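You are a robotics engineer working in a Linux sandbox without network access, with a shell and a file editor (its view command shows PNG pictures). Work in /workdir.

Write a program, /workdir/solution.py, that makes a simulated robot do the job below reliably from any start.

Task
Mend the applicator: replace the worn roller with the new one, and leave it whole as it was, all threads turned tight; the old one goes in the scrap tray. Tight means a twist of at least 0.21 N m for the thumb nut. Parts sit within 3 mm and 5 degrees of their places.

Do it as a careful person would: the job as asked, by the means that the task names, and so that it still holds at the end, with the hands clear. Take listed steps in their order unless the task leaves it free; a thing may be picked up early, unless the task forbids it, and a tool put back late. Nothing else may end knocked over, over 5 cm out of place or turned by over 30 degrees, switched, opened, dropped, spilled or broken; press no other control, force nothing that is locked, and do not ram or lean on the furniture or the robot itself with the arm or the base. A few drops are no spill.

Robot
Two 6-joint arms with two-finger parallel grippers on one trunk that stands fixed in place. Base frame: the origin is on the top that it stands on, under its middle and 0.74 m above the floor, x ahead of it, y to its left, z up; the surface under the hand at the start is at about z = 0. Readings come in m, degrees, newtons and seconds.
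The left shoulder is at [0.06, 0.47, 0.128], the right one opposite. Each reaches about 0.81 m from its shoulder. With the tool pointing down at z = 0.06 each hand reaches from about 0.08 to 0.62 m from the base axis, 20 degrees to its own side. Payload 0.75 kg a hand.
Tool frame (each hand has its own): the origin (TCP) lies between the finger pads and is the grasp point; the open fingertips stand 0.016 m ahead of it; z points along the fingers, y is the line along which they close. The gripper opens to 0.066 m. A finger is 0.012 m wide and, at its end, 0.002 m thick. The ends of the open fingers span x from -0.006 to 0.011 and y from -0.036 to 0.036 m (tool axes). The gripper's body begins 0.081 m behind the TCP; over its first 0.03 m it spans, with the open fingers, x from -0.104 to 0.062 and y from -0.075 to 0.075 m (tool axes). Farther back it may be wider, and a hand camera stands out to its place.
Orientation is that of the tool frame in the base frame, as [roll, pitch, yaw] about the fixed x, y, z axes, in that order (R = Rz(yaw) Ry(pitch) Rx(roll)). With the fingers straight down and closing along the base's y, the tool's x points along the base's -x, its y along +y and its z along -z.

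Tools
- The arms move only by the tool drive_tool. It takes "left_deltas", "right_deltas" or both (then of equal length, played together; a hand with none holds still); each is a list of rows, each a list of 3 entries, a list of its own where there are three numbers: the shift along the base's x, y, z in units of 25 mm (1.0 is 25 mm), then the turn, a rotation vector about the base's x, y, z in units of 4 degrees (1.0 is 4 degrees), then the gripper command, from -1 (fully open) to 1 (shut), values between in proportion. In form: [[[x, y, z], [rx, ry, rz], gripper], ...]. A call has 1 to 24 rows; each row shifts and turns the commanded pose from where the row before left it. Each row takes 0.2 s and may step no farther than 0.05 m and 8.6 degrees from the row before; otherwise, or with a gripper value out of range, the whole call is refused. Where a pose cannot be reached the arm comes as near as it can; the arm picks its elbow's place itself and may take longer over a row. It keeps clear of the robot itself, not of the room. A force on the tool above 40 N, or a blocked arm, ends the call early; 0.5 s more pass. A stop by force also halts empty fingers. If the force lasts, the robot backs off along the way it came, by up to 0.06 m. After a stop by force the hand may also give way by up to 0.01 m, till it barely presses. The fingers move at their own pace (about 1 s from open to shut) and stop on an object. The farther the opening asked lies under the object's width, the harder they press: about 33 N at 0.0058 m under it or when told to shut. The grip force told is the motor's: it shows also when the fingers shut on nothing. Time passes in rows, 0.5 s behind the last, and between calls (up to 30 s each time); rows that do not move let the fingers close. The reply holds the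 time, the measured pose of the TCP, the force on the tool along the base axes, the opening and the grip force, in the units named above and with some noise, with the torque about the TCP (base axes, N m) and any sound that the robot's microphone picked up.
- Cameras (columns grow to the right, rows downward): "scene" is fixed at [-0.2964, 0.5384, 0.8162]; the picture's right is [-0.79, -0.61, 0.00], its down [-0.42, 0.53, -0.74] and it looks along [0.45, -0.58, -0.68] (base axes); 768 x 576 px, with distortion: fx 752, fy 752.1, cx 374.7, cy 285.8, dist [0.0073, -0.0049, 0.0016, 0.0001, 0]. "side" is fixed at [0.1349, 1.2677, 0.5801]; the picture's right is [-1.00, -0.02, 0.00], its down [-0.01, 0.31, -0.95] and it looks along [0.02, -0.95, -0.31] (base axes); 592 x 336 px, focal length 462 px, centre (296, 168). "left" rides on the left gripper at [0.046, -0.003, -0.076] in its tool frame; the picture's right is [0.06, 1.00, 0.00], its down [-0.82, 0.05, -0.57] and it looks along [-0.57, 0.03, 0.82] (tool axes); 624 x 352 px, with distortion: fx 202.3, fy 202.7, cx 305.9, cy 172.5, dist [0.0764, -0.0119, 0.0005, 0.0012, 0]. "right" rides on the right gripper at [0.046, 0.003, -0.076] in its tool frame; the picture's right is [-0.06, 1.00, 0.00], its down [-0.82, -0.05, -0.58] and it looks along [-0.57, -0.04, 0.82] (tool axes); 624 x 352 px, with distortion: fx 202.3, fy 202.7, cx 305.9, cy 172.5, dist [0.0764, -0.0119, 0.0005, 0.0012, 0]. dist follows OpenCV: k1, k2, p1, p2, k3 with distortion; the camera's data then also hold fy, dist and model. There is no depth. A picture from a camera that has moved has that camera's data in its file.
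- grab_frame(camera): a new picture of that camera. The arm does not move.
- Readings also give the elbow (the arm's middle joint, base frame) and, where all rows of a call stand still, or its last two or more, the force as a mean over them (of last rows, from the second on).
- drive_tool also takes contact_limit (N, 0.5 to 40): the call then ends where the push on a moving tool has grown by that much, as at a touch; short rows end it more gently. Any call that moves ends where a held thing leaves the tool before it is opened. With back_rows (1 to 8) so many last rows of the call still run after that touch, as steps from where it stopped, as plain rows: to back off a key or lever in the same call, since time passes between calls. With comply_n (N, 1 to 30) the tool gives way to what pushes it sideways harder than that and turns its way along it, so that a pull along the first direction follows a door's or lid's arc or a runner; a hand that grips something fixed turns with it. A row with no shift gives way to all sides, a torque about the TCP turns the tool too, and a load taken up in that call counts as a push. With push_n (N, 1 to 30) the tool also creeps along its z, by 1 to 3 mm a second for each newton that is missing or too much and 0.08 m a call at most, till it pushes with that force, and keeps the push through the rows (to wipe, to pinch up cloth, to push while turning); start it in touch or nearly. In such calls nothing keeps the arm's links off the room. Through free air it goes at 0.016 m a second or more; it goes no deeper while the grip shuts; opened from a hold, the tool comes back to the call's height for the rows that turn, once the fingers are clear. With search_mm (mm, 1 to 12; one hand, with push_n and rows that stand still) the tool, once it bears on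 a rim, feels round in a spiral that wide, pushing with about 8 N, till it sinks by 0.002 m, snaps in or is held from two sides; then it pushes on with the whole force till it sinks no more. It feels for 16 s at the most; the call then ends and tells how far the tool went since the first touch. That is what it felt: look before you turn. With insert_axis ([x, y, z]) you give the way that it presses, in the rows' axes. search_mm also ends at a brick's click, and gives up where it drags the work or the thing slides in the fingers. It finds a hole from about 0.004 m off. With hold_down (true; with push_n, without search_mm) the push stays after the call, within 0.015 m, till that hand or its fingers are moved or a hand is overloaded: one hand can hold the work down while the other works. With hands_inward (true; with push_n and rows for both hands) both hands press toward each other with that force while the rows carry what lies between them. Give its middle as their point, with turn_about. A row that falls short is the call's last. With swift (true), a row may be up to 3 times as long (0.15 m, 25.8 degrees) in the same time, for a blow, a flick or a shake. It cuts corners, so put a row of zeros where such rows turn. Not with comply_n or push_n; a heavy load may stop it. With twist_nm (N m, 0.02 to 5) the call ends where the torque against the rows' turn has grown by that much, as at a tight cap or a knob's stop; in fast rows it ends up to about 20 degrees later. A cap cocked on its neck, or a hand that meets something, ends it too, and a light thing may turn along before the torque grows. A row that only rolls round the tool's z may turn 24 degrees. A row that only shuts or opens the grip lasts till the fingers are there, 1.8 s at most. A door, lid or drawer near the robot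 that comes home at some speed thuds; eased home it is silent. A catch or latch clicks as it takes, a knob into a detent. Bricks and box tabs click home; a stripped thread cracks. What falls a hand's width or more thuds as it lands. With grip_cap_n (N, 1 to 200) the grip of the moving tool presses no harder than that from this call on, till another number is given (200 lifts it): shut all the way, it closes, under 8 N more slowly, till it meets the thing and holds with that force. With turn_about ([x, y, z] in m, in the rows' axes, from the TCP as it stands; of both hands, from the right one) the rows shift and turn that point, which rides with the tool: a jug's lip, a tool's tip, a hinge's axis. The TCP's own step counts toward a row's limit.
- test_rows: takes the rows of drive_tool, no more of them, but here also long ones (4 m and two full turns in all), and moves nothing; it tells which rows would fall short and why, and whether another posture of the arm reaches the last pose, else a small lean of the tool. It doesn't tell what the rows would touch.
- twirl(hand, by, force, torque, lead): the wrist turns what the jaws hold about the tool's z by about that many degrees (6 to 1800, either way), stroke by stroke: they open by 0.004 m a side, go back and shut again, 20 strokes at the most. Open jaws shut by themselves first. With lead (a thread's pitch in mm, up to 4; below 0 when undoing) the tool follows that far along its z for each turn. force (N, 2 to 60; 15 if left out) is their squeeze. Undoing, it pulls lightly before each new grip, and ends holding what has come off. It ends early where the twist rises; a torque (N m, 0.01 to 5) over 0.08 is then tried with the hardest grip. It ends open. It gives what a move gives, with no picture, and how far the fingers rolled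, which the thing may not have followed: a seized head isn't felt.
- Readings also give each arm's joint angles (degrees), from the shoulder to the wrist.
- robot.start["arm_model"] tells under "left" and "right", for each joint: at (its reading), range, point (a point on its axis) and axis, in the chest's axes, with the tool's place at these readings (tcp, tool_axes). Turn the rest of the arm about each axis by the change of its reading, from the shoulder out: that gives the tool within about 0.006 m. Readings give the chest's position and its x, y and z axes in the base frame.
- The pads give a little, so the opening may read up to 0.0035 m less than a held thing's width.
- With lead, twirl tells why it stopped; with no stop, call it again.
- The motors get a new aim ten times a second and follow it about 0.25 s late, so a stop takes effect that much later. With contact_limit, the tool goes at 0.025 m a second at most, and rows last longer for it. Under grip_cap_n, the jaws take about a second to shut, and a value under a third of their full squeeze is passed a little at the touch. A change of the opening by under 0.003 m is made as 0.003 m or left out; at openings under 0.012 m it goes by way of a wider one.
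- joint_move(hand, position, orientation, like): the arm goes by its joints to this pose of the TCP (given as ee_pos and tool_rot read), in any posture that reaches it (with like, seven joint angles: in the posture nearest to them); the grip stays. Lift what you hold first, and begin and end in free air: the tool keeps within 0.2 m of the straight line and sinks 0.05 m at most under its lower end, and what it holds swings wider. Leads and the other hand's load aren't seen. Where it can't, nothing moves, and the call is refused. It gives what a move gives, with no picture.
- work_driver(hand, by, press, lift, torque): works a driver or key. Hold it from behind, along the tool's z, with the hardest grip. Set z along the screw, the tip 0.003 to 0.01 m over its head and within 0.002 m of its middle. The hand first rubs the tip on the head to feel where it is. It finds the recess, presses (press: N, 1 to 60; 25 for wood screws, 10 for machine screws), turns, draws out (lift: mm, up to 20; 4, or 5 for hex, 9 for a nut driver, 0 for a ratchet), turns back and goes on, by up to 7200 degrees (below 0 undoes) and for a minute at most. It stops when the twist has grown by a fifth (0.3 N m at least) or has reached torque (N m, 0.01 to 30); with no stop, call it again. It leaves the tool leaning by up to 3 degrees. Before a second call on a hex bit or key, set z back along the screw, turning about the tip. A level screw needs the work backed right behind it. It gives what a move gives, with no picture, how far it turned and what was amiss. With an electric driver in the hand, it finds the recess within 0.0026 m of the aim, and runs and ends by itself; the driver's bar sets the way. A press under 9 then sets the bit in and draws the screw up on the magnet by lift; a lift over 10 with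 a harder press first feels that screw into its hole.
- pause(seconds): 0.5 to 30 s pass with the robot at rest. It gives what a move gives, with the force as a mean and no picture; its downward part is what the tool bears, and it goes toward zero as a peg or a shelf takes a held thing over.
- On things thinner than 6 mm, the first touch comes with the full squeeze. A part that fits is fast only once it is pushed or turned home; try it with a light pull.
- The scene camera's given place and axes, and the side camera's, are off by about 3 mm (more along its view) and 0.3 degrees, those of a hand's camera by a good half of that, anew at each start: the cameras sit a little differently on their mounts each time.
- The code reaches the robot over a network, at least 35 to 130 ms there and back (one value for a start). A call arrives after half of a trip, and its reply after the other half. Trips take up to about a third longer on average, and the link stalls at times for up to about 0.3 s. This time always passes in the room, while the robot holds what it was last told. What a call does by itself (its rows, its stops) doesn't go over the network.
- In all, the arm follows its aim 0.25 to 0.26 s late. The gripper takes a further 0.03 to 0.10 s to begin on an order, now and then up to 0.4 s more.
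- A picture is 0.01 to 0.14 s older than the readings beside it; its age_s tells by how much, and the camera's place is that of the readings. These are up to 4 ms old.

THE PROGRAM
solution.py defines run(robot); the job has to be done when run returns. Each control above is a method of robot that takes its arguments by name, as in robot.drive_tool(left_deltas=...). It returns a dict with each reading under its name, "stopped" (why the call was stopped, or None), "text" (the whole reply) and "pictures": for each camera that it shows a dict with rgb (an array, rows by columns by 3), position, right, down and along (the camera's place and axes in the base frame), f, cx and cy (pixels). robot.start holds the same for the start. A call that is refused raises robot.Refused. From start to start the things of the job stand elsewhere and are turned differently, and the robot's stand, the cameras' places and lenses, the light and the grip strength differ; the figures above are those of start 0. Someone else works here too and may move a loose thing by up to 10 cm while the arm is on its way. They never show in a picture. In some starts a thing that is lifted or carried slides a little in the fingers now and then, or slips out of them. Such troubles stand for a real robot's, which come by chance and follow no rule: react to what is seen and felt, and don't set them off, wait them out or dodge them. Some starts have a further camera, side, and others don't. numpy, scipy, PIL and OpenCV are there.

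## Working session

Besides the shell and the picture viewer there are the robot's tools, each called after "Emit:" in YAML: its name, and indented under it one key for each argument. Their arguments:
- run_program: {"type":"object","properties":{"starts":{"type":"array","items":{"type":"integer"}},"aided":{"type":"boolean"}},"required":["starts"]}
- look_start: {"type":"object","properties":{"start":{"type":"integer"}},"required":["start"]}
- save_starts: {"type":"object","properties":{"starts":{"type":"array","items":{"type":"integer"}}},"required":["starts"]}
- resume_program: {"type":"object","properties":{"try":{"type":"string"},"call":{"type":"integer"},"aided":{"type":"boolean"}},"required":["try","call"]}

Start 0 reads:
clock: 0.0
left_ee_pos: [0.3964, 0.4704, 0.2522]
left_tool_rot: [-179.9, -0.7, -180.0]
left_force: [0.9, -0.8, 0.6]
left_wrist_torque: [-0.04, 0.0, -0.03]
left_width: 0.0659
left_grip_force: 0.1
left_joint angles: [-0.1, -3.8, 0.0, 89.8, 0.1, 94.7, -0.2]
left_elbow: [0.0999, 0.4701, 0.4309]
right_ee_pos: [0.3307, -0.2551, 0.256]
right_tool_rot: [-179.4, -0.6, -179.8]
right_force: [0.0, -0.3, -0.2]
right_wrist_torque: [0.03, -0.04, 0.01]
right_width: 0.0659
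right_grip_force: 0.0
right_joint angles: [38.5, -1.8, 0.0, 86.9, -0.1, 95.8, 38.3]
right_elbow: [0.0991, -0.4391, 0.4301]
chest position: [-0.0, -0.0, 0.128]
chest axes: [[1.0, -0.0002, 0.0], [0.0002, 1.0, 0.0], [0.0, 0.0, 1.0]]
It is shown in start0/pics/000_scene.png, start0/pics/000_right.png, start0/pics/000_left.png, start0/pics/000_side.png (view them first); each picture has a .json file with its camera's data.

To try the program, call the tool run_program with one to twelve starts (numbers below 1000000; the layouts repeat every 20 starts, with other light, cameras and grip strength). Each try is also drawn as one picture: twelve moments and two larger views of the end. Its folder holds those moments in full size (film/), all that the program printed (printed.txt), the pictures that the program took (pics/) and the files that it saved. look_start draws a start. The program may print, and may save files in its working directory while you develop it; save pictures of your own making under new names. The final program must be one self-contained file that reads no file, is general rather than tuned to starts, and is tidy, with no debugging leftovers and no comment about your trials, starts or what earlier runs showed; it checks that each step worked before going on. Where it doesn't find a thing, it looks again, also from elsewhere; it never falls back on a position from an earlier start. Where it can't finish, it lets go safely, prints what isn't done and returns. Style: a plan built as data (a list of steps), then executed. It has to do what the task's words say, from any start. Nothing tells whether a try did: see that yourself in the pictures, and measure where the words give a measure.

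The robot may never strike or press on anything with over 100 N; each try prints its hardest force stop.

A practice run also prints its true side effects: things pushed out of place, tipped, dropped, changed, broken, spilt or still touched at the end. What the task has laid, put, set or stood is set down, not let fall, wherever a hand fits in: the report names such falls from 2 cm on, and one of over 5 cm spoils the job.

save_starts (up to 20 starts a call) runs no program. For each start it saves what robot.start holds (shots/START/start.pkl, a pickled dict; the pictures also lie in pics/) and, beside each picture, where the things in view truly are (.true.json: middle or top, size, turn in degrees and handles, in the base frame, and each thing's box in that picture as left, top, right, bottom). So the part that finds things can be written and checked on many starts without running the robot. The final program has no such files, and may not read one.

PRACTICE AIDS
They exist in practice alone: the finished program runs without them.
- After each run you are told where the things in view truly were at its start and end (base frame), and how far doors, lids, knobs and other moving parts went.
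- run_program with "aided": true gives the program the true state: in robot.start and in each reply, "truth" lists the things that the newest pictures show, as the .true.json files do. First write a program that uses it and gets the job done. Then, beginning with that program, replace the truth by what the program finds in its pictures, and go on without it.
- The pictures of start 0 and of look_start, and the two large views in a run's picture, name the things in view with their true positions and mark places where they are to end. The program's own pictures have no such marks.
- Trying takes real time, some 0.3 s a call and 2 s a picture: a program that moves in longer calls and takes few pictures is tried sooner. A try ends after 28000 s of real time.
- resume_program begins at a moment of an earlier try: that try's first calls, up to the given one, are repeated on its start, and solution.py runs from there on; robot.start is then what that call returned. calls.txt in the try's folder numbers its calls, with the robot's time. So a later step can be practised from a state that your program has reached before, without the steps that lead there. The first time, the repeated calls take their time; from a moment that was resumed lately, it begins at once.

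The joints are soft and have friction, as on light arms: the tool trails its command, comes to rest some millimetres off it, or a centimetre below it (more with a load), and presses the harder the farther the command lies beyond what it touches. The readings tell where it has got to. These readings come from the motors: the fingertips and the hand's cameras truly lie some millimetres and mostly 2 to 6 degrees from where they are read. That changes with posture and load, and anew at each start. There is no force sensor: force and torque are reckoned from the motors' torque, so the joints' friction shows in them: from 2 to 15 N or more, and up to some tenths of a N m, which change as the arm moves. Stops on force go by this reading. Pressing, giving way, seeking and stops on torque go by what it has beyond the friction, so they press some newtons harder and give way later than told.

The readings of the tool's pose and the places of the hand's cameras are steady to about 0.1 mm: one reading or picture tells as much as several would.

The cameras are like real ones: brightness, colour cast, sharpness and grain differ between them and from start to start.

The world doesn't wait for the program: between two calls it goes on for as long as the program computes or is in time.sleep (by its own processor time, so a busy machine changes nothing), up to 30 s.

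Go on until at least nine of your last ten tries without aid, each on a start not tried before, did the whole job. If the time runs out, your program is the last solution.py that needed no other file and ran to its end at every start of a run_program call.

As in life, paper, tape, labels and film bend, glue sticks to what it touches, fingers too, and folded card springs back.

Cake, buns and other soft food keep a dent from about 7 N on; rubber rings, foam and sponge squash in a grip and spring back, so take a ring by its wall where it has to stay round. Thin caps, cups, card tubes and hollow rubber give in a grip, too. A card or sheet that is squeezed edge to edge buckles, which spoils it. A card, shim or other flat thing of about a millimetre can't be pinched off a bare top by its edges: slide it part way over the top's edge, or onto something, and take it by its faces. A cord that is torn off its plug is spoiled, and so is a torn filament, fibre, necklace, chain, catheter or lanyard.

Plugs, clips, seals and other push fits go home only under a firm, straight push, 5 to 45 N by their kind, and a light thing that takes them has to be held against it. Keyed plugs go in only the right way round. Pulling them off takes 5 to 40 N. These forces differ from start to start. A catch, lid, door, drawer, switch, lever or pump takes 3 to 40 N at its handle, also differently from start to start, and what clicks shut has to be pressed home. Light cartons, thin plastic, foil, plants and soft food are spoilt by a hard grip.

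```bash
cd /workdir; ls -laR . | head -60; for f in start0/pics/*.json; do echo $f; cat $f; echo; done; nproc; free -g; python3 -c "import cv2, scipy, numpy; print(cv2.__version__, scipy.__version__, numpy.__version__)"; pip list 2>/dev/null
```

```text
.:
total 16
drwxr-xr-x  4 agent agent 4096 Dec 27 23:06 .
drwxr-xr-x 22 root  root  4096 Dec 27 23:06 ..
drwxr-xr-x  2 agent agent 4096 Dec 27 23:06 pics
drwxr-xr-x  3 agent agent 4096 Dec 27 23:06 start0

./pics:
total 8
drwxr-xr-x 2 agent agent 4096 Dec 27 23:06 .
drwxr-xr-x 4 agent agent 4096 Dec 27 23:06 ..

./start0:
total 12
drwxr-xr-x 3 agent agent 4096 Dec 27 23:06 .
drwxr-xr-x 4 agent agent 4096 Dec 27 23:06 ..
drwxr-xr-x 2 agent agent 4096 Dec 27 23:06 pics

./start0/pics:
total 1456
drwxr-xr-x 2 agent agent   4096 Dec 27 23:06 .
drwxr-xr-x 3 agent agent   4096 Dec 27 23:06 ..
-rw-r--r-- 1 agent agent    276 Jan  1  1970 000_left.json
-rw-r--r-- 1 agent agent 244460 Jan  1  1970 000_left.png
-rw-r--r-- 1 agent agent    277 Jan  1  1970 000_right.json
-rw-r--r-- 1 agent agent 317657 Jan  1  1970 000_right.png
-rw-r--r-- 1 agent agent    277 Jan  1  1970 000_scene.json
-rw-r--r-- 1 agent agent 609054 Jan  1  1970 000_scene.png
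-rw-r--r-- 1 agent agent    199 Jan  1  1970 000_side.json
-rw-r--r-- 1 agent agent 288264 Jan  1  1970 000_side.png
start0/pics/000_left.json
{"position": [0.3503, 0.4685, 0.3288], "right": [-0.0581, 0.9983, -0.0019], "down": [0.8242, 0.0491, 0.5643], "along": [0.5634, 0.0313, -0.8256], "f": 202.3, "cx": 305.9, "cy": 172.5, "fy": 202.7, "dist": [0.0764, -0.0119, 0.0005, 0.0012, 0], "model": "radial", "age_s": 0.03}
start0/pics/000_right.json
{"position": [0.2841, -0.2507, 0.3319], "right": [0.0585, 0.9982, -0.0125], "down": [0.8223, -0.041, 0.5675], "along": [0.566, -0.0435, -0.8232], "f": 202.3, "cx": 305.9, "cy": 172.5, "fy": 202.7, "dist": [0.0764, -0.0119, 0.0005, 0.0012, 0], "model": "radial", "age_s": 0.039}
start0/pics/000_scene.json
{"position": [-0.2964, 0.5384, 0.8162], "right": [-0.7893, -0.614, 0.0], "down": [-0.4153, 0.5339, -0.7366], "along": [0.4522, -0.5814, -0.6764], "f": 752.0, "cx": 374.7, "cy": 285.8, "fy": 752.1, "dist": [0.0073, -0.0049, 0.0016, 0.0001, 0], "model": "radial", "age_s": 0.081}
start0/pics/000_side.json
{"position": [0.1349, 1.2677, 0.5801], "right": [-0.9998, -0.0174, 0.0], "down": [-0.0053, 0.3071, -0.9517], "along": [0.0166, -0.9515, -0.3071], "f": 461.6, "cx": 296.0, "cy": 168.0, "age_s": 0.103}
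2
               total        used        free      shared  buff/cache   available
Mem:               3           0           3           0           0           3
Swap:              0           0           0
4.12.0 1.16.1 2.3.5
```

View /workdir/start0/pics/000_scene.png

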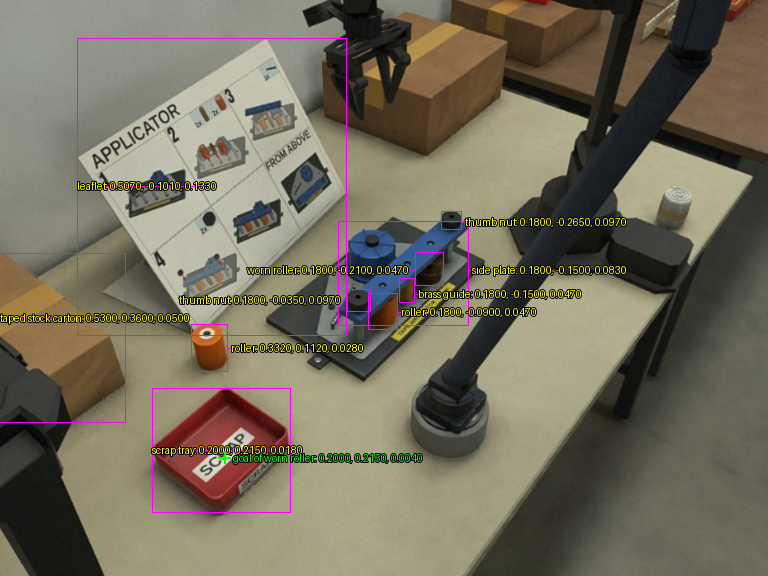

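View /workdir/start0/pics/000_right.png

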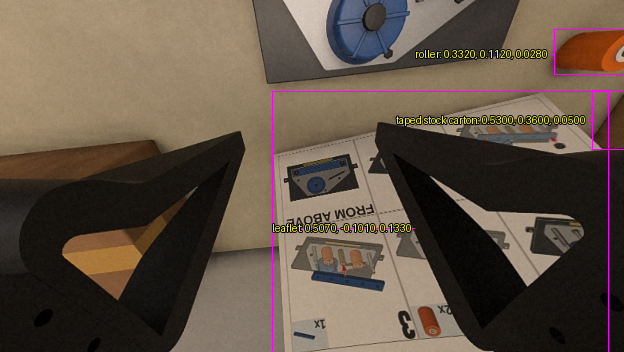

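View /workdir/start0/pics/000_left.png

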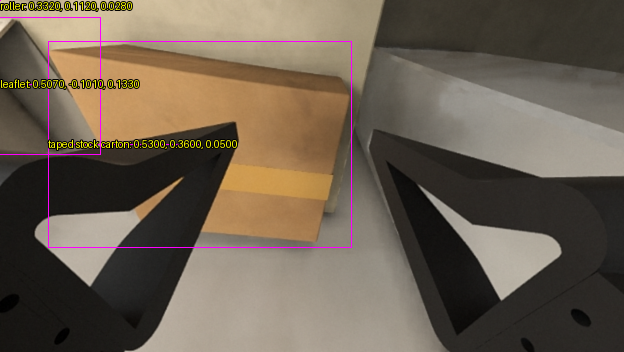

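View /workdir/start0/pics/000_side.png

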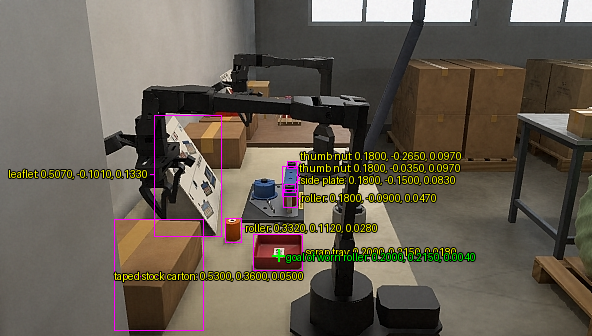

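Emit:
save_starts:
  starts: [0,1,2,3,4,5,6,7,8,9,10,11,12,13,14,15,16,17,18,19]

```text
shots/0: start.pkl, pics/000_scene.true.json, pics/000_right.true.json, pics/000_left.true.json, pics/000_side.true.json
shots/1: start.pkl, pics/000_scene.true.json, pics/000_right.true.json, pics/000_left.true.json, pics/000_side.true.json
shots/2: start.pkl, pics/000_scene.true.json, pics/000_right.true.json, pics/000_left.true.json, pics/000_side.true.json
shots/3: start.pkl, pics/000_scene.true.json, pics/000_right.true.json, pics/000_left.true.json, pics/000_side.true.json
shots/4: start.pkl, pics/000_scene.true.json, pics/000_right.true.json, pics/000_left.true.json, pics/000_side.true.json
shots/5: start.pkl, pics/000_scene.true.json, pics/000_right.true.json, pics/000_left.true.json, pics/000_side.true.json
shots/6: start.pkl, pics/000_scene.true.json, pics/000_right.true.json, pics/000_left.true.json, pics/000_side.true.json
shots/7: start.pkl, pics/000_scene.true.json, pics/000_right.true.json, pics/000_left.true.json, pics/000_side.true.json
shots/8: start.pkl, pics/000_scene.true.json, pics/000_right.true.json, pics/000_left.true.json, pics/000_side.true.json
shots/9: start.pkl, pics/000_scene.true.json, pics/000_right.true.json, pics/000_left.true.json, pics/000_side.true.json
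shots/10: start.pkl, pics/000_scene.true.json, pics/000_right.true.json, pics/000_left.true.json, pics/000_side.true.json
shots/11: start.pkl, pics/000_scene.true.json, pics/000_right.true.json, pics/000_left.true.json, pics/000_side.true.json
shots/12: start.pkl, pics/000_scene.true.json, pics/000_right.true.json, pics/000_left.true.json, pics/000_side.true.json
shots/13: start.pkl, pics/000_scene.true.json, pics/000_right.true.json, pics/000_left.true.json, pics/000_side.true.json
shots/14: start.pkl, pics/000_scene.true.json, pics/000_right.true.json, pics/000_left.true.json, pics/000_side.true.json
shots/15: start.pkl, pics/000_scene.true.json, pics/000_right.true.json, pics/000_left.true.json, pics/000_side.true.json
shots/16: start.pkl, pics/000_scene.true.json, pics/000_right.true.json, pics/000_left.true.json, pics/000_side.true.json
shots/17: start.pkl, pics/000_scene.true.json, pics/000_right.true.json, pics/000_left.true.json, pics/000_side.true.json
shots/18: start.pkl, pics/000_scene.true.json, pics/000_right.true.json, pics/000_left.true.json, pics/000_side.true.json
shots/19: start.pkl, pics/000_scene.true.json, pics/000_right.true.json, pics/000_left.true.json, pics/000_side.true.json
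```

```bash
cd /workdir; ls -la shots/0 shots/0/pics; cat shots/0/pics/000_scene.true.json; echo; python3 -c "
import pickle
d=pickle.load(open('shots/0/start.pkl','rb'))
for k,v in d.items():
    if k=='pictures':
        for c,p in v.items(): print(c,{kk:(vv if kk!='rgb' else vv.shape) for kk,vv in p.items()})
    else: print(k,':',v)
"
```

```text
shots/0:
total 3184
drwxr-xr-x  3 agent agent    4096 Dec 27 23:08 .
drwxr-xr-x 22 agent agent    4096 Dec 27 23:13 ..
drwxr-xr-x  2 agent agent    4096 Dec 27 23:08 pics
-rw-r--r--  1 agent agent 3247056 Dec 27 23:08 start.pkl

shots/0/pics:
total 1508
drwxr-xr-x 2 agent agent   4096 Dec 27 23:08 .
drwxr-xr-x 3 agent agent   4096 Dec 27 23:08 ..
-rw-r--r-- 1 agent agent    276 Jan  1  1970 000_left.json
-rw-r--r-- 1 agent agent 253110 Jan  1  1970 000_left.png
-rw-r--r-- 1 agent agent   1596 Jan  1  1970 000_left.true.json
-rw-r--r-- 1 agent agent    277 Jan  1  1970 000_right.json
-rw-r--r-- 1 agent agent 332546 Jan  1  1970 000_right.png
-rw-r--r-- 1 agent agent   1596 Jan  1  1970 000_right.true.json
-rw-r--r-- 1 agent agent    277 Jan  1  1970 000_scene.json
-rw-r--r-- 1 agent agent 620818 Jan  1  1970 000_scene.png
-rw-r--r-- 1 agent agent   1801 Jan  1  1970 000_scene.true.json
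-rw-r--r-- 1 agent agent    199 Jan  1  1970 000_side.json
-rw-r--r-- 1 agent agent 287803 Jan  1  1970 000_side.png
-rw-r--r-- 1 agent agent   1745 Jan  1  1970 000_side.true.json
{"time_s": 0.0, "things": [{"name": "side plate", "centre": [0.18, -0.15, 0.083], "size": [0.27, 0.04, 0.01], "yaw": -90.0, "tilt": 0, "foot_top_z": [0.078, 0.088], "box": [338, 221, 468, 325]}, {"name": "roller", "centre": [0.18, -0.09, 0.047], "size": [0.042, 0.042, 0.056], "yaw": -90.0, "tilt": 0, "foot_top_z": [0.019, 0.075], "box": [368, 293, 397, 329]}, {"name": "brass guide", "centre": [0.18, -0.15, 0.047], "size": [0.021, 0.021, 0.056], "yaw": -90.0, "tilt": 0, "foot_top_z": [0.019, 0.075], "box": [399, 278, 414, 302]}, {"name": "roller", "centre": [0.332, 0.112, 0.028], "size": [0.042, 0.042, 0.056], "yaw": 179.0, "tilt": 0, "foot_top_z": [0.0, 0.056], "box": [191, 324, 227, 371]}, {"name": "thumb nut", "centre": [0.18, -0.035, 0.097], "size": [0.031, 0.031, 0.018], "yaw": -90.0, "tilt": 0, "foot_top_z": [0.088, 0.106], "box": [347, 289, 370, 311]}, {"name": "thumb nut", "centre": [0.18, -0.265, 0.097], "size": [0.031, 0.031, 0.018], "yaw": -90.0, "tilt": 0, "foot_top_z": [0.088, 0.106], "box": [441, 211, 461, 229]}, {"name": "worn roller", "centre": [0.18, -0.21, 0.047], "size": [0.042, 0.042, 0.056], "yaw": -90.0, "tilt": 0, "foot_top_z": [0.019, 0.075], "box": [415, 252, 443, 285]}, {"name": "scrap tray", "top": [0.2, 0.215, 0.004], "size": [0.12, 0.11], "yaw": -90.0}, {"name": "taped stock carton", "centre": [0.53, 0.36, 0.05], "size": [0.3, 0.26, 0.1], "yaw": -92.0, "tilt": 0, "foot_top_z": [0.0, 0.1], "box": [-22, 253, 125, 422]}, {"name": "leaflet", "centre": [0.507, -0.101, 0.133], "size": [0.42, 0.193, 0.265], "yaw": -82.0, "tilt": 0, "foot_top_z": [0.0, 0.265], "box": [77, 38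, 346, 335]}, {"name": "scrap tray", "centre": [0.2, 0.215, 0.018], "size": [0.13, 0.12, 0.035], "yaw": -90.0, "tilt": 0, "foot_top_z": [0.0, 0.035], "box": [152, 388, 290, 512]}]}
stopped : None
text : clock: 0.0
left_ee_pos: [0.3964, 0.4704, 0.2522]
left_tool_rot: [-179.9, -0.7, -180.0]
left_force: [0.9, -0.8, 0.6]
left_wrist_torque: [-0.04, 0.0, -0.03]
left_width: 0.0659
left_grip_force: 0.1
left_joint angles: [-0.1, -3.8, 0.0, 89.8, 0.1, 94.7, -0.2]
left_elbow: [0.0999, 0.4701, 0.4309]
right_ee_pos: [0.3307, -0.2551, 0.256]
right_tool_rot: [-179.4, -0.6, -179.8]
right_force: [0.0, -0.3, -0.2]
right_wrist_torque: [0.03, -0.04, 0.01]
right_width: 0.0659
right_grip_force: 0.0
right_joint angles: [38.5, -1.8, 0.0, 86.9, -0.1, 95.8, 38.3]
right_elbow: [0.0991, -0.4391, 0.4301]
chest position: [-0.0, -0.0, 0.128]
chest axes: [[1.0, -0.0002, 0.0], [0.0002, 1.0, 0.0], [0.0, 0.0, 1.0]]
clock : 0.0
left_ee_pos : [0.3964, 0.4704, 0.2522]
left_tool_rot : [-179.9, -0.7, -180.0]
left_force : [0.9, -0.8, 0.6]
left_wrist_torque : [-0.04, 0.0, -0.03]
left_width : 0.0659
left_grip_force : 0.1
left_joint angles : [-0.1, -3.8, 0.0, 89.8, 0.1, 94.7, -0.2]
left_elbow : [0.0999, 0.4701, 0.4309]
right_ee_pos : [0.3307, -0.2551, 0.256]
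right_tool_rot : [-179.4, -0.6, -179.8]
right_force : [0.0, -0.3, -0.2]
right_wrist_torque : [0.03, -0.04, 0.01]
right_width : 0.0659
right_grip_force : 0.0
right_joint angles : [38.5, -1.8, 0.0, 86.9, -0.1, 95.8, 38.3]
right_elbow : [0.0991, -0.4391, 0.4301]
chest position : [-0.0, -0.0, 0.128]
chest axes : [[1.0, -0.0002, 0.0], [0.0002, 1.0, 0.0], [0.0, 0.0, 1.0]]
scene {'position': array([-0.2964,  0.5384,  0.8162]), 'right': array([-0.7893, -0.614 ,  0.    ]), 'down': array([-0.4153,  0.5339, -0.7366]), 'along': array([ 0.4522, -0.5814, -0.6764]), 'f': 752.0, 'cx': 374.7, 'cy': 285.8, 'fy': 752.1, 'dist': array([ 0.0073, -0.0049,  0.0016,  0.0001,  0.    ]), 'model': 'radial', 'age_s': 0.081, 'rgb': (576, 768, 3)}
right {'position': array([ 0.2841, -0.2507,  0.3319]), 'right': array([ 0.0585,  0.9982, -0.0125]), 'down': array([ 0.8223, -0.041 ,  0.5675]), 'along': array([ 0.566 , -0.0435, -0.8232]), 'f': 202.3, 'cx': 305.9, 'cy': 172.5, 'fy': 202.7, 'dist': array([ 0.0764, -0.0119,  0.0005,  0.0012,  0.    ]), 'model': 'radial', 'age_s': 0.039, 'rgb': (352, 624, 3)}
left {'position': array([0.3503, 0.4685, 0.3288]), 'right': array([-0.0581,  0.9983, -0.0019]), 'down': array([0.8242, 0.0491, 0.5643]), 'along': array([ 0.5634,  0.0313, -0.8256]), 'f': 202.3, 'cx': 305.9, 'cy': 172.5, 'fy': 202.7, 'dist': array([ 0.0764, -0.0119,  0.0005,  0.0012,  0.    ]), 'model': 'radial', 'age_s': 0.03, 'rgb': (352, 624, 3)}
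side {'position': array([0.1349, 1.2677, 0.5801]), 'right': array([-0.9998, -0.0174,  0.    ]), 'down': array([-0.0053,  0.3071, -0.9517]), 'along': array([ 0.0166, -0.9515, -0.3071]), 'f': 461.6, 'cx': 296.0, 'cy': 168.0, 'age_s': 0.103, 'rgb': (336, 592, 3)}
arm_model : {'left': {'at': [-0.12, -3.78, 0.01, 89.83, 0.08, 94.73, -0.16], 'range': [[-175.0, 175.0], [-104.0, 70.0], [0.0, 0.0], [2.0, 178.0], [-175.0, 175.0], [-105.0, 126.0], [-175.0, 175.0]], 'point': [[0.06, 0.47, -0.048], [0.06, 0.47, 0.0], [0.06, 0.47, 0.0], [0.0996, 0.4701, 0.3033], [0.2991, 0.4705, 0.3171], [0.3989, 0.4707, 0.324], [0.3975, 0.4705, 0.2192]], 'axis': [[0.0, 0.0, -1.0], [-0.002, 1.0, 0.0], [0.0, 0.0, 0.0], [-0.002, 1.0, 0.0], [-0.9976, -0.002, -0.0689], [-0.0019, 1.0, -0.0013], [0.0136, 0.0013, 0.9999]], 'slides': [False, False, False, False, False, False, False], 'tcp': [0.3963, 0.4704, 0.1242], 'tool_axes': [[-0.9999, 0.0002, 0.0128], [0.0001, 1.0, -0.0013], [-0.0128, -0.0013, -0.9999]]}, 'right': {'at': [38.51, -1.84, 0.0, 86.89, -0.11, 95.79, 38.27], 'range': [[-175.0, 175.0], [-104.0, 70.0], [0.0, 0.0], [2.0, 178.0], [-175.0, 175.0], [-105.0, 126.0], [-175.0, 175.0]], 'point': [[0.06, -0.47, -0.048], [0.06, -0.47, 0.0], [0.06, -0.47, 0.0], [0.099, -0.4389, 0.3018], [0.255, -0.3149, 0.319], [0.3329, -0.2528, 0.3276], [0.3318, -0.254, 0.2229]], 'axis': [[0.0, 0.0, 1.0], [-0.6226, 0.7825, 0.0], [0.0, 0.0, 0.0], [-0.6226, 0.7825, 0.0], [0.7796, 0.6203, 0.0862], [-0.6225, 0.7826, -0.002], [-0.0104, -0.0108, -0.9999]], 'slides': [False, False, False, False, False, False, False], 'tcp': [0.3309, -0.255, 0.1279], 'tool_axes': [[-0.9999, -0.003, 0.0096], [-0.0031, 0.9999, -0.0108], [-0.0096, -0.0108, -0.9999]]}}
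```

```bash
cd /workdir; cat > /tmp/summ.py <<'E'
import pickle, json, numpy as np
for s in range(20):
    d=pickle.load(open(f'shots/{s}/start.pkl','rb'))
    print('==',s, 'L',d['left_ee_pos'],'R',d['right_ee_pos'], list(d['pictures']), 'scene',d['pictures']['scene']['position'], d['pictures']['scene']['f'], d['pictures']['scene']['rgb'].shape, d['pictures']['right']['rgb'].shape, d['pictures']['right']['f'], d['chest position'], d['arm_model']['right']['point'][1])
    seen={}
    for c in d['pictures']:
        t=json.load(open(f'shots/{s}/pics/000_{c}.true.json'))
        for th in t['things']:
            if 'centre' in th: seen[(th['name'],tuple(th['centre']))]=th
    for k,th in seen.items():
        print('   ',th['name'],th['centre'],th['size'],th['yaw'],th['tilt'])
E
python3 /tmp/summ.py
```

```text
== 0 L [0.3964, 0.4704, 0.2522] R [0.3307, -0.2551, 0.256] ['scene', 'right', 'left', 'side'] scene [-0.2964  0.5384  0.8162] 752.0 (576, 768, 3) (352, 624, 3) 202.3 [-0.0, -0.0, 0.128] [0.06, -0.47, 0.0]
    side plate [0.18, -0.15, 0.083] [0.27, 0.04, 0.01] -90.0 0
    roller [0.18, -0.09, 0.047] [0.042, 0.042, 0.056] -90.0 0
    brass guide [0.18, -0.15, 0.047] [0.021, 0.021, 0.056] -90.0 0
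    roller [0.332, 0.112, 0.028] [0.042, 0.042, 0.056] 179.0 0
    thumb nut [0.18, -0.035, 0.097] [0.031, 0.031, 0.018] -90.0 0
    thumb nut [0.18, -0.265, 0.097] [0.031, 0.031, 0.018] -90.0 0
    worn roller [0.18, -0.21, 0.047] [0.042, 0.042, 0.056] -90.0 0
    taped stock carton [0.53, 0.36, 0.05] [0.3, 0.26, 0.1] -92.0 0
    leaflet [0.507, -0.101, 0.133] [0.42, 0.193, 0.265] -82.0 0
    scrap tray [0.2, 0.215, 0.018] [0.13, 0.12, 0.035] -90.0 0
== 1 L [0.396, 0.4694, 0.252] R [0.3029, -0.2878, 0.2564] ['scene', 'right', 'left', 'side'] scene [-0.1742 -0.472   0.8598] 632.0 (576, 768, 3) (352, 624, 3) 202.3 [-0.0001, -0.0001, 0.128] [0.06, -0.47, 0.0]
    side plate [0.18, -0.15, 0.083] [0.27, 0.04, 0.01] -90.0 0
    roller [0.18, -0.09, 0.047] [0.042, 0.042, 0.056] -90.0 0
    brass guide [0.18, -0.15, 0.047] [0.021, 0.021, 0.056] -90.0 0
    roller [0.069, -0.233, 0.028] [0.042, 0.042, 0.056] 70.0 0
    thumb nut [0.18, -0.035, 0.097] [0.031, 0.031, 0.018] -90.0 0
    thumb nut [0.18, -0.265, 0.097] [0.031, 0.031, 0.018] -90.0 0
    worn roller [0.18, -0.21, 0.047] [0.042, 0.042, 0.056] -90.0 0
    taped stock carton [0.53, 0.36, 0.05] [0.3, 0.26, 0.1] -92.0 0
    leaflet [0.482, -0.044, 0.133] [0.42, 0.193, 0.265] -96.0 0
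    scrap tray [0.24, 0.128, 0.018] [0.13, 0.12, 0.035] 109.0 0
== 2 L [0.2873, 0.0252, 0.2544] R [0.4028, -0.4177, 0.2556] ['scene', 'right', 'left', 'side'] scene [-0.2235 -0.3994  0.9079] 623.8 (576, 768, 3) (352, 624, 3) 202.3 [-0.0001, 0.0001, 0.128] [0.06, -0.47, 0.0]
    side plate [0.18, -0.15, 0.083] [0.27, 0.04, 0.01] -90.0 0
    roller [0.18, -0.09, 0.047] [0.042, 0.042, 0.056] -90.0 0
    brass guide [0.18, -0.15, 0.047] [0.021, 0.021, 0.056] -90.0 0
    roller [0.247, 0.054, 0.028] [0.042, 0.042, 0.056] 32.0 0
    thumb nut [0.18, -0.035, 0.097] [0.031, 0.031, 0.018] -90.0 0
    thumb nut [0.18, -0.265, 0.097] [0.031, 0.031, 0.018] -90.0 0
    worn roller [0.18, -0.21, 0.047] [0.042, 0.042, 0.056] -90.0 0
    leaflet [0.496, -0.083, 0.133] [0.42, 0.193, 0.265] -95.0 0
    scrap tray [0.2, 0.215, 0.018] [0.13, 0.12, 0.035] -90.0 0
    taped stock carton [0.53, -0.66, 0.065] [0.3, 0.26, 0.13] -88.0 0
== 3 L [0.2864, 0.0338, 0.2536] R [0.367, -0.3382, 0.2881] ['scene', 'right', 'left', 'side'] scene [-0.2915  0.4072  0.7735] 687.6 (576, 768, 3) (352, 624, 3) 202.3 [0.0001, -0.0002, 0.1279] [0.06, -0.47, 0.0]
    side plate [0.18, -0.15, 0.083] [0.27, 0.04, 0.01] -90.0 0
    roller [0.18, -0.09, 0.047] [0.042, 0.042, 0.056] -90.0 0
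    brass guide [0.18, -0.15, 0.047] [0.021, 0.021, 0.056] -90.0 0
    roller [0.072, -0.067, 0.028] [0.042, 0.042, 0.056] -106.0 0
    thumb nut [0.18, -0.035, 0.097] [0.031, 0.031, 0.018] -90.0 0
    thumb nut [0.18, -0.265, 0.097] [0.031, 0.031, 0.018] -90.0 0
    worn roller [0.18, -0.21, 0.047] [0.042, 0.042, 0.056] -90.0 0
    leaflet [0.542, -0.207, 0.133] [0.42, 0.193, 0.265] -86.0 0
    scrap tray [0.193, 0.175, 0.018] [0.13, 0.12, 0.035] 100.0 0
    taped stock carton [0.53, -0.66, 0.065] [0.3, 0.26, 0.13] -88.0 0
== 4 L [0.3005, 0.4697, 0.3248] R [0.2822, -0.3094, 0.3369] ['scene', 'right', 'left', 'side'] scene [-0.6236  0.7769  0.9572] 785.1 (576, 768, 3) (352, 624, 3) 202.3 [-0.0001, 0.0, 0.1282] [0.06, -0.47, 0.0]
    side plate [0.18, -0.15, 0.083] [0.27, 0.04, 0.01] -90.0 0
    roller [0.18, -0.09, 0.047] [0.042, 0.042, 0.056] -90.0 0
    brass guide [0.18, -0.15, 0.047] [0.021, 0.021, 0.056] -90.0 0
    roller [0.086, 0.009, 0.028] [0.042, 0.042, 0.056] -77.0 0
    thumb nut [0.18, -0.035, 0.097] [0.031, 0.031, 0.018] -90.0 0
    thumb nut [0.18, -0.265, 0.097] [0.031, 0.031, 0.018] -90.0 0
    worn roller [0.18, -0.21, 0.047] [0.042, 0.042, 0.056] -90.0 0
    leaflet [0.531, -0.267, 0.133] [0.42, 0.193, 0.265] -85.0 0
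    taped stock carton [0.53, 0.36, 0.05] [0.3, 0.26, 0.1] -92.0 0
    scrap tray [0.187, 0.175, 0.018] [0.13, 0.12, 0.035] -80.0 0
== 5 L [0.2866, 0.0313, 0.2537] R [0.3287, -0.2581, 0.2919] ['scene', 'right', 'left', 'side'] scene [-0.0936 -0.4525  0.8468] 664.1 (576, 768, 3) (352, 624, 3) 202.3 [0.0001, 0.0001, 0.1281] [0.06, -0.47, 0.0]
    side plate [0.18, -0.15, 0.083] [0.27, 0.04, 0.01] -90.0 0
    roller [0.18, -0.09, 0.047] [0.042, 0.042, 0.056] -90.0 0
    brass guide [0.18, -0.15, 0.047] [0.021, 0.021, 0.056] -90.0 0
    roller [0.078, -0.25, 0.028] [0.042, 0.042, 0.056] -67.0 0
    thumb nut [0.18, -0.035, 0.097] [0.031, 0.031, 0.018] -90.0 0
    thumb nut [0.18, -0.265, 0.097] [0.031, 0.031, 0.018] -90.0 0
    worn roller [0.18, -0.21, 0.047] [0.042, 0.042, 0.056] -90.0 0
    leaflet [0.477, -0.075, 0.133] [0.42, 0.193, 0.265] -83.0 0
    scrap tray [0.2, 0.215, 0.018] [0.13, 0.12, 0.035] -90.0 0
== 6 L [0.3957, 0.4701, 0.2495] R [0.3294, -0.2994, 0.2557] ['scene', 'right', 'left', 'side'] scene [-0.2573  0.3697  0.9899] 608.2 (576, 768, 3) (352, 624, 3) 202.3 [-0.0001, -0.0, 0.128] [0.06, -0.47, 0.0]
    side plate [0.18, -0.15, 0.083] [0.27, 0.04, 0.01] -90.0 0
    roller [0.18, -0.09, 0.047] [0.042, 0.042, 0.056] -90.0 0
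    brass guide [0.18, -0.15, 0.047] [0.021, 0.021, 0.056] -90.0 0
    roller [0.083, -0.213, 0.028] [0.042, 0.042, 0.056] 70.0 0
    thumb nut [0.18, -0.035, 0.097] [0.031, 0.031, 0.018] -90.0 0
    thumb nut [0.18, -0.265, 0.097] [0.031, 0.031, 0.018] -90.0 0
    worn roller [0.18, -0.21, 0.047] [0.042, 0.042, 0.056] -90.0 0
    taped stock carton [0.53, 0.36, 0.05] [0.3, 0.26, 0.1] -92.0 0
    leaflet [0.53, -0.178, 0.133] [0.42, 0.193, 0.265] -77.0 0
    scrap tray [0.2, 0.215, 0.018] [0.13, 0.12, 0.035] -90.0 0
== 7 L [0.2867, 0.0281, 0.2535] R [0.329, -0.3245, 0.2564] ['scene', 'right', 'left', 'side'] scene [-0.3751 -0.5331  0.5946] 722.7 (576, 768, 3) (352, 624, 3) 202.3 [0.0001, -0.0002, 0.1281] [0.06, -0.47, 0.0]
    side plate [0.18, -0.15, 0.083] [0.27, 0.04, 0.01] -90.0 0
    roller [0.18, -0.09, 0.047] [0.042, 0.042, 0.056] -90.0 0
    brass guide [0.18, -0.15, 0.047] [0.021, 0.021, 0.056] -90.0 0
    roller [0.16, 0.072, 0.028] [0.042, 0.042, 0.056] -175.0 0
    thumb nut [0.18, -0.035, 0.097] [0.031, 0.031, 0.018] -90.0 0
    thumb nut [0.18, -0.265, 0.097] [0.031, 0.031, 0.018] -90.0 0
    worn roller [0.18, -0.21, 0.047] [0.042, 0.042, 0.056] -90.0 0
    leaflet [0.448, -0.041, 0.133] [0.42, 0.193, 0.265] -89.0 0
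    scrap tray [0.2, 0.215, 0.018] [0.13, 0.12, 0.035] -90.0 0
    taped stock carton [0.53, -0.66, 0.065] [0.3, 0.26, 0.13] -88.0 0
== 8 L [0.2875, 0.018, 0.254] R [0.3029, -0.2885, 0.322] ['scene', 'right', 'left', 'side'] scene [-0.2003  0.4837  0.7932] 656.2 (576, 768, 3) (352, 624, 3) 202.3 [0.0001, -0.0, 0.128] [0.06, -0.47, 0.0]
    side plate [0.18, -0.15, 0.083] [0.27, 0.04, 0.01] -90.0 0
    roller [0.18, -0.09, 0.047] [0.042, 0.042, 0.056] -90.0 0
    brass guide [0.18, -0.15, 0.047] [0.021, 0.021, 0.056] -90.0 0
    roller [0.096, 0.014, 0.028] [0.042, 0.042, 0.056] 87.0 0
    thumb nut [0.18, -0.035, 0.097] [0.031, 0.031, 0.018] -90.0 0
    thumb nut [0.18, -0.265, 0.097] [0.031, 0.031, 0.018] -90.0 0
    worn roller [0.18, -0.21, 0.047] [0.042, 0.042, 0.056] -90.0 0
    leaflet [0.49, -0.171, 0.133] [0.42, 0.193, 0.265] -84.0 0
    scrap tray [0.2, 0.215, 0.018] [0.13, 0.12, 0.035] -90.0 0
== 9 L [0.287, 0.0253, 0.2541] R [0.3199, -0.3677, 0.2567] ['scene', 'right', 'left', 'side'] scene [-0.5564  0.6391  0.8279] 785.1 (576, 768, 3) (352, 624, 3) 202.3 [0.0, 0.0001, 0.1281] [0.06, -0.47, 0.0]
    side plate [0.18, -0.15, 0.083] [0.27, 0.04, 0.01] -90.0 0
    roller [0.18, -0.09, 0.047] [0.042, 0.042, 0.056] -90.0 0
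    brass guide [0.18, -0.15, 0.047] [0.021, 0.021, 0.056] -90.0 0
    roller [0.265, 0.058, 0.028] [0.042, 0.042, 0.056] 141.0 0
    thumb nut [0.18, -0.035, 0.097] [0.031, 0.031, 0.018] -90.0 0
    thumb nut [0.18, -0.265, 0.097] [0.031, 0.031, 0.018] -90.0 0
    worn roller [0.18, -0.21, 0.047] [0.042, 0.042, 0.056] -90.0 0
    scrap tray [0.182, 0.184, 0.018] [0.13, 0.12, 0.035] 12.0 0
    leaflet [0.485, -0.157, 0.133] [0.42, 0.193, 0.265] -74.0 0
    taped stock carton [0.53, -0.66, 0.065] [0.3, 0.26, 0.13] -88.0 0
== 10 L [0.288, 0.0185, 0.254] R [0.331, -0.3903, 0.2926] ['scene', 'right', 'left', 'side'] scene [-0.134  -0.4869  0.8737] 759.0 (576, 768, 3) (352, 624, 3) 202.3 [-0.0001, -0.0002, 0.1279] [0.06, -0.47, 0.0]
    side plate [0.13, -0.15, 0.083] [0.27, 0.04, 0.01] -90.0 0
    roller [0.13, -0.09, 0.047] [0.042, 0.042, 0.056] -90.0 0
    brass guide [0.13, -0.15, 0.047] [0.021, 0.021, 0.056] -90.0 0
    roller [0.138, 0.098, 0.028] [0.042, 0.042, 0.056] -102.0 0
    thumb nut [0.13, -0.035, 0.097] [0.031, 0.031, 0.018] -90.0 0
    thumb nut [0.13, -0.265, 0.097] [0.031, 0.031, 0.018] -90.0 0
    worn roller [0.13, -0.21, 0.047] [0.042, 0.042, 0.056] -90.0 0
    leaflet [0.477, -0.107, 0.133] [0.42, 0.193, 0.265] -81.0 0
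    scrap tray [0.15, 0.215, 0.018] [0.13, 0.12, 0.035] -90.0 0
    taped stock carton [0.48, -0.66, 0.065] [0.3, 0.26, 0.13] -88.0 0
    taped stock carton [0.48, 0.36, 0.05] [0.3, 0.26, 0.1] -92.0 0
== 11 L [0.2874, 0.0192, 0.2539] R [0.4164, -0.3637, 0.2555] ['scene', 'right', 'left', 'side'] scene [-0.4369  0.7096  0.9152] 785.1 (576, 768, 3) (352, 624, 3) 202.3 [-0.0001, -0.0001, 0.128] [0.06, -0.47, 0.0]
    side plate [0.18, -0.15, 0.083] [0.27, 0.04, 0.01] -90.0 0
    roller [0.18, -0.09, 0.047] [0.042, 0.042, 0.056] -90.0 0
    brass guide [0.18, -0.15, 0.047] [0.021, 0.021, 0.056] -90.0 0
    roller [0.105, 0.049, 0.028] [0.042, 0.042, 0.056] -158.0 0
    thumb nut [0.18, -0.035, 0.097] [0.031, 0.031, 0.018] -90.0 0
    thumb nut [0.18, -0.265, 0.097] [0.031, 0.031, 0.018] -90.0 0
    worn roller [0.18, -0.21, 0.047] [0.042, 0.042, 0.056] -90.0 0
    leaflet [0.477, -0.137, 0.133] [0.42, 0.193, 0.265] -82.0 0
    scrap tray [0.2, 0.215, 0.018] [0.13, 0.12, 0.035] -90.0 0
    taped stock carton [0.53, -0.66, 0.065] [0.3, 0.26, 0.13] -88.0 0
== 12 L [0.2873, 0.0165, 0.2529] R [0.3266, -0.2603, 0.2559] ['scene', 'right', 'left', 'side'] scene [-0.3907  0.3604  0.7362] 735.4 (576, 768, 3) (352, 624, 3) 202.3 [-0.0, 0.0, 0.1278] [0.06, -0.47, 0.0]
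    side plate [0.18, -0.15, 0.083] [0.27, 0.04, 0.01] -90.0 0
    roller [0.18, -0.09, 0.047] [0.042, 0.042, 0.056] -90.0 0
    brass guide [0.18, -0.15, 0.047] [0.021, 0.021, 0.056] -90.0 0
    roller [0.286, 0.1, 0.028] [0.042, 0.042, 0.056] -118.0 0
    thumb nut [0.18, -0.035, 0.097] [0.031, 0.031, 0.018] -90.0 0
    thumb nut [0.18, -0.265, 0.097] [0.031, 0.031, 0.018] -90.0 0
    worn roller [0.18, -0.21, 0.047] [0.042, 0.042, 0.056] -90.0 0
    leaflet [0.489, -0.177, 0.133] [0.42, 0.193, 0.265] -76.0 0
    scrap tray [0.2, 0.215, 0.018] [0.13, 0.12, 0.035] -90.0 0
== 13 L [0.2875, 0.0219, 0.2542] R [0.3316, -0.3549, 0.3118] ['scene', 'right', 'left', 'side'] scene [-0.3665  0.4114  1.1563] 785.1 (576, 768, 3) (352, 624, 3) 202.3 [0.0001, -0.0, 0.1281] [0.06, -0.47, 0.0]
    side plate [0.18, -0.15, 0.083] [0.27, 0.04, 0.01] -90.0 0
    roller [0.18, -0.09, 0.047] [0.042, 0.042, 0.056] -90.0 0
    brass guide [0.18, -0.15, 0.047] [0.021, 0.021, 0.056] -90.0 0
    roller [0.104, 0.036, 0.028] [0.042, 0.042, 0.056] -18.0 0
    thumb nut [0.18, -0.035, 0.097] [0.031, 0.031, 0.018] -90.0 0
    thumb nut [0.18, -0.265, 0.097] [0.031, 0.031, 0.018] -90.0 0
    worn roller [0.18, -0.21, 0.047] [0.042, 0.042, 0.056] -90.0 0
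    scrap tray [0.159, 0.152, 0.018] [0.13, 0.12, 0.035] -94.0 0
    leaflet [0.521, -0.162, 0.133] [0.42, 0.193, 0.265] -84.0 0
    taped stock carton [0.53, -0.66, 0.065] [0.3, 0.26, 0.13] -88.0 0
== 14 L [0.3961, 0.4692, 0.2477] R [0.3195, -0.2681, 0.2561] ['scene', 'right', 'left', 'side'] scene [-0.2209 -0.4876  0.8276] 723.8 (576, 768, 3) (352, 624, 3) 202.3 [0.0, -0.0001, 0.1279] [0.06, -0.47, 0.0]
    side plate [0.18, -0.15, 0.083] [0.27, 0.04, 0.01] -90.0 0
    roller [0.18, -0.09, 0.047] [0.042, 0.042, 0.056] -90.0 0
    brass guide [0.18, -0.15, 0.047] [0.021, 0.021, 0.056] -90.0 0
    roller [0.104, -0.183, 0.028] [0.042, 0.042, 0.056] -30.0 0
    thumb nut [0.18, -0.035, 0.097] [0.031, 0.031, 0.018] -90.0 0
    thumb nut [0.18, -0.265, 0.097] [0.031, 0.031, 0.018] -90.0 0
    worn roller [0.18, -0.21, 0.047] [0.042, 0.042, 0.056] -90.0 0
    taped stock carton [0.53, 0.36, 0.05] [0.3, 0.26, 0.1] -92.0 0
    leaflet [0.479, -0.094, 0.133] [0.42, 0.193, 0.265] -83.0 0
== 15 L [0.3963, 0.4706, 0.2506] R [0.382, -0.3696, 0.256] ['scene', 'right', 'left', 'side'] scene [-0.4112  0.3988  0.8814] 764.5 (576, 768, 3) (352, 624, 3) 202.3 [-0.0, -0.0, 0.1281] [0.06, -0.47, 0.0]
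    side plate [0.13, -0.15, 0.083] [0.27, 0.04, 0.01] -90.0 0
    roller [0.13, -0.09, 0.047] [0.042, 0.042, 0.056] -90.0 0
    brass guide [0.13, -0.15, 0.047] [0.021, 0.021, 0.056] -90.0 0
    roller [0.067, 0.078, 0.028] [0.042, 0.042, 0.056] -110.0 0
    thumb nut [0.13, -0.035, 0.097] [0.031, 0.031, 0.018] -90.0 0
    thumb nut [0.13, -0.265, 0.097] [0.031, 0.031, 0.018] -90.0 0
    worn roller [0.13, -0.21, 0.047] [0.042, 0.042, 0.056] -90.0 0
    taped stock carton [0.48, 0.36, 0.05] [0.3, 0.26, 0.1] -92.0 0
    leaflet [0.448, -0.144, 0.133] [0.42, 0.193, 0.265] -76.0 0
    taped stock carton [0.48, -0.66, 0.065] [0.3, 0.26, 0.13] -88.0 0
    scrap tray [0.15, 0.215, 0.018] [0.13, 0.12, 0.035] -90.0 0
== 16 L [0.2884, 0.0194, 0.2545] R [0.2753, -0.3155, 0.3603] ['scene', 'right', 'left', 'side'] scene [-0.2142  0.238   0.8532] 680.9 (576, 768, 3) (352, 624, 3) 202.3 [-0.0, -0.0, 0.1281] [0.06, -0.47, 0.0]
    side plate [0.18, -0.15, 0.083] [0.27, 0.04, 0.01] -90.0 0
    roller [0.18, -0.09, 0.047] [0.042, 0.042, 0.056] -90.0 0
    brass guide [0.18, -0.15, 0.047] [0.021, 0.021, 0.056] -90.0 0
    roller [0.074, -0.242, 0.028] [0.042, 0.042, 0.056] 127.0 0
    thumb nut [0.18, -0.035, 0.097] [0.031, 0.031, 0.018] -90.0 0
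    thumb nut [0.18, -0.265, 0.097] [0.031, 0.031, 0.018] -90.0 0
    worn roller [0.18, -0.21, 0.047] [0.042, 0.042, 0.056] -90.0 0
    scrap tray [0.212, 0.127, 0.018] [0.13, 0.12, 0.035] 88.0 0
    leaflet [0.495, -0.137, 0.133] [0.42, 0.193, 0.265] -81.0 0
== 17 L [0.2868, 0.0339, 0.2543] R [0.3607, -0.2778, 0.2551] ['scene', 'right', 'left', 'side'] scene [-0.2447  0.5078  0.6615] 627.9 (576, 768, 3) (352, 624, 3) 202.3 [-0.0, 0.0, 0.1279] [0.06, -0.47, 0.0]
    side plate [0.18, -0.15, 0.083] [0.27, 0.04, 0.01] -90.0 0
    roller [0.18, -0.09, 0.047] [0.042, 0.042, 0.056] -90.0 0
    brass guide [0.18, -0.15, 0.047] [0.021, 0.021, 0.056] -90.0 0
    roller [0.233, 0.087, 0.028] [0.042, 0.042, 0.056] 25.0 0
    thumb nut [0.18, -0.035, 0.097] [0.031, 0.031, 0.018] -90.0 0
    thumb nut [0.18, -0.265, 0.097] [0.031, 0.031, 0.018] -90.0 0
    worn roller [0.18, -0.21, 0.047] [0.042, 0.042, 0.056] -90.0 0
    leaflet [0.479, -0.043, 0.133] [0.42, 0.193, 0.265] -71.0 0
    scrap tray [0.2, 0.215, 0.018] [0.13, 0.12, 0.035] -90.0 0
== 18 L [0.3007, 0.4695, 0.3251] R [0.3021, -0.2894, 0.3361] ['scene', 'right', 'left', 'side'] scene [-0.2139 -0.2785  0.903 ] 656.8 (576, 768, 3) (352, 624, 3) 202.3 [-0.0001, -0.0001, 0.128] [0.06, -0.47, 0.0]
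    side plate [0.18, -0.15, 0.083] [0.27, 0.04, 0.01] -90.0 0
    roller [0.18, -0.09, 0.047] [0.042, 0.042, 0.056] -90.0 0
    brass guide [0.18, -0.15, 0.047] [0.021, 0.021, 0.056] -90.0 0
    roller [0.096, 0.034, 0.028] [0.042, 0.042, 0.056] 115.0 0
    thumb nut [0.18, -0.035, 0.097] [0.031, 0.031, 0.018] -90.0 0
    thumb nut [0.18, -0.265, 0.097] [0.031, 0.031, 0.018] -90.0 0
    worn roller [0.18, -0.21, 0.047] [0.042, 0.042, 0.056] -90.0 0
    taped stock carton [0.53, 0.36, 0.05] [0.3, 0.26, 0.1] -92.0 0
    leaflet [0.542, -0.071, 0.133] [0.42, 0.193, 0.265] -98.0 0
== 19 L [0.2873, 0.0236, 0.2541] R [0.3034, -0.2883, 0.3423] ['scene', 'right', 'left', 'side'] scene [-0.3553 -0.7447  1.0485] 785.1 (576, 768, 3) (352, 624, 3) 202.3 [-0.0002, -0.0, 0.1283] [0.06, -0.47, 0.0]
    side plate [0.18, -0.15, 0.083] [0.27, 0.04, 0.01] -90.0 0
    roller [0.18, -0.09, 0.047] [0.042, 0.042, 0.056] -90.0 0
    brass guide [0.18, -0.15, 0.047] [0.021, 0.021, 0.056] -90.0 0
    roller [0.158, 0.103, 0.028] [0.042, 0.042, 0.056] 145.0 0
    thumb nut [0.18, -0.035, 0.097] [0.031, 0.031, 0.018] -90.0 0
    thumb nut [0.18, -0.265, 0.097] [0.031, 0.031, 0.018] -90.0 0
    worn roller [0.18, -0.21, 0.047] [0.042, 0.042, 0.056] -90.0 0
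    scrap tray [0.2, 0.215, 0.018] [0.13, 0.12, 0.035] -90.0 0
    leaflet [0.532, -0.189, 0.133] [0.42, 0.193, 0.265] -88.0 0
```

```bash
cd /workdir; mkdir -p view; python3 -c "
import cv2,numpy as np
for k in range(5):
    ims=[cv2.imread(f'shots/{s}/pics/000_scene.png') for s in range(4*k,4*k+4)]
    ims=[cv2.resize(i,(768,576)) for i in ims]
    cv2.imwrite(f'view/scene{k}.png',np.vstack([np.hstack(ims[:2]),np.hstack(ims[2:])]))
im=cv2.imread('shots/0/pics/000_scene.png')
cv2.imwrite('view/z0.png',cv2.resize(im[190:400,250:510],None,fx=5,fy=5,interpolation=cv2.INTER_CUBIC))
cv2.imwrite('view/z1.png',cv2.resize(im[30:340,70:360],None,fx=4,fy=4,interpolation=cv2.INTER_CUBIC))
"
```

```text
(no output)
```

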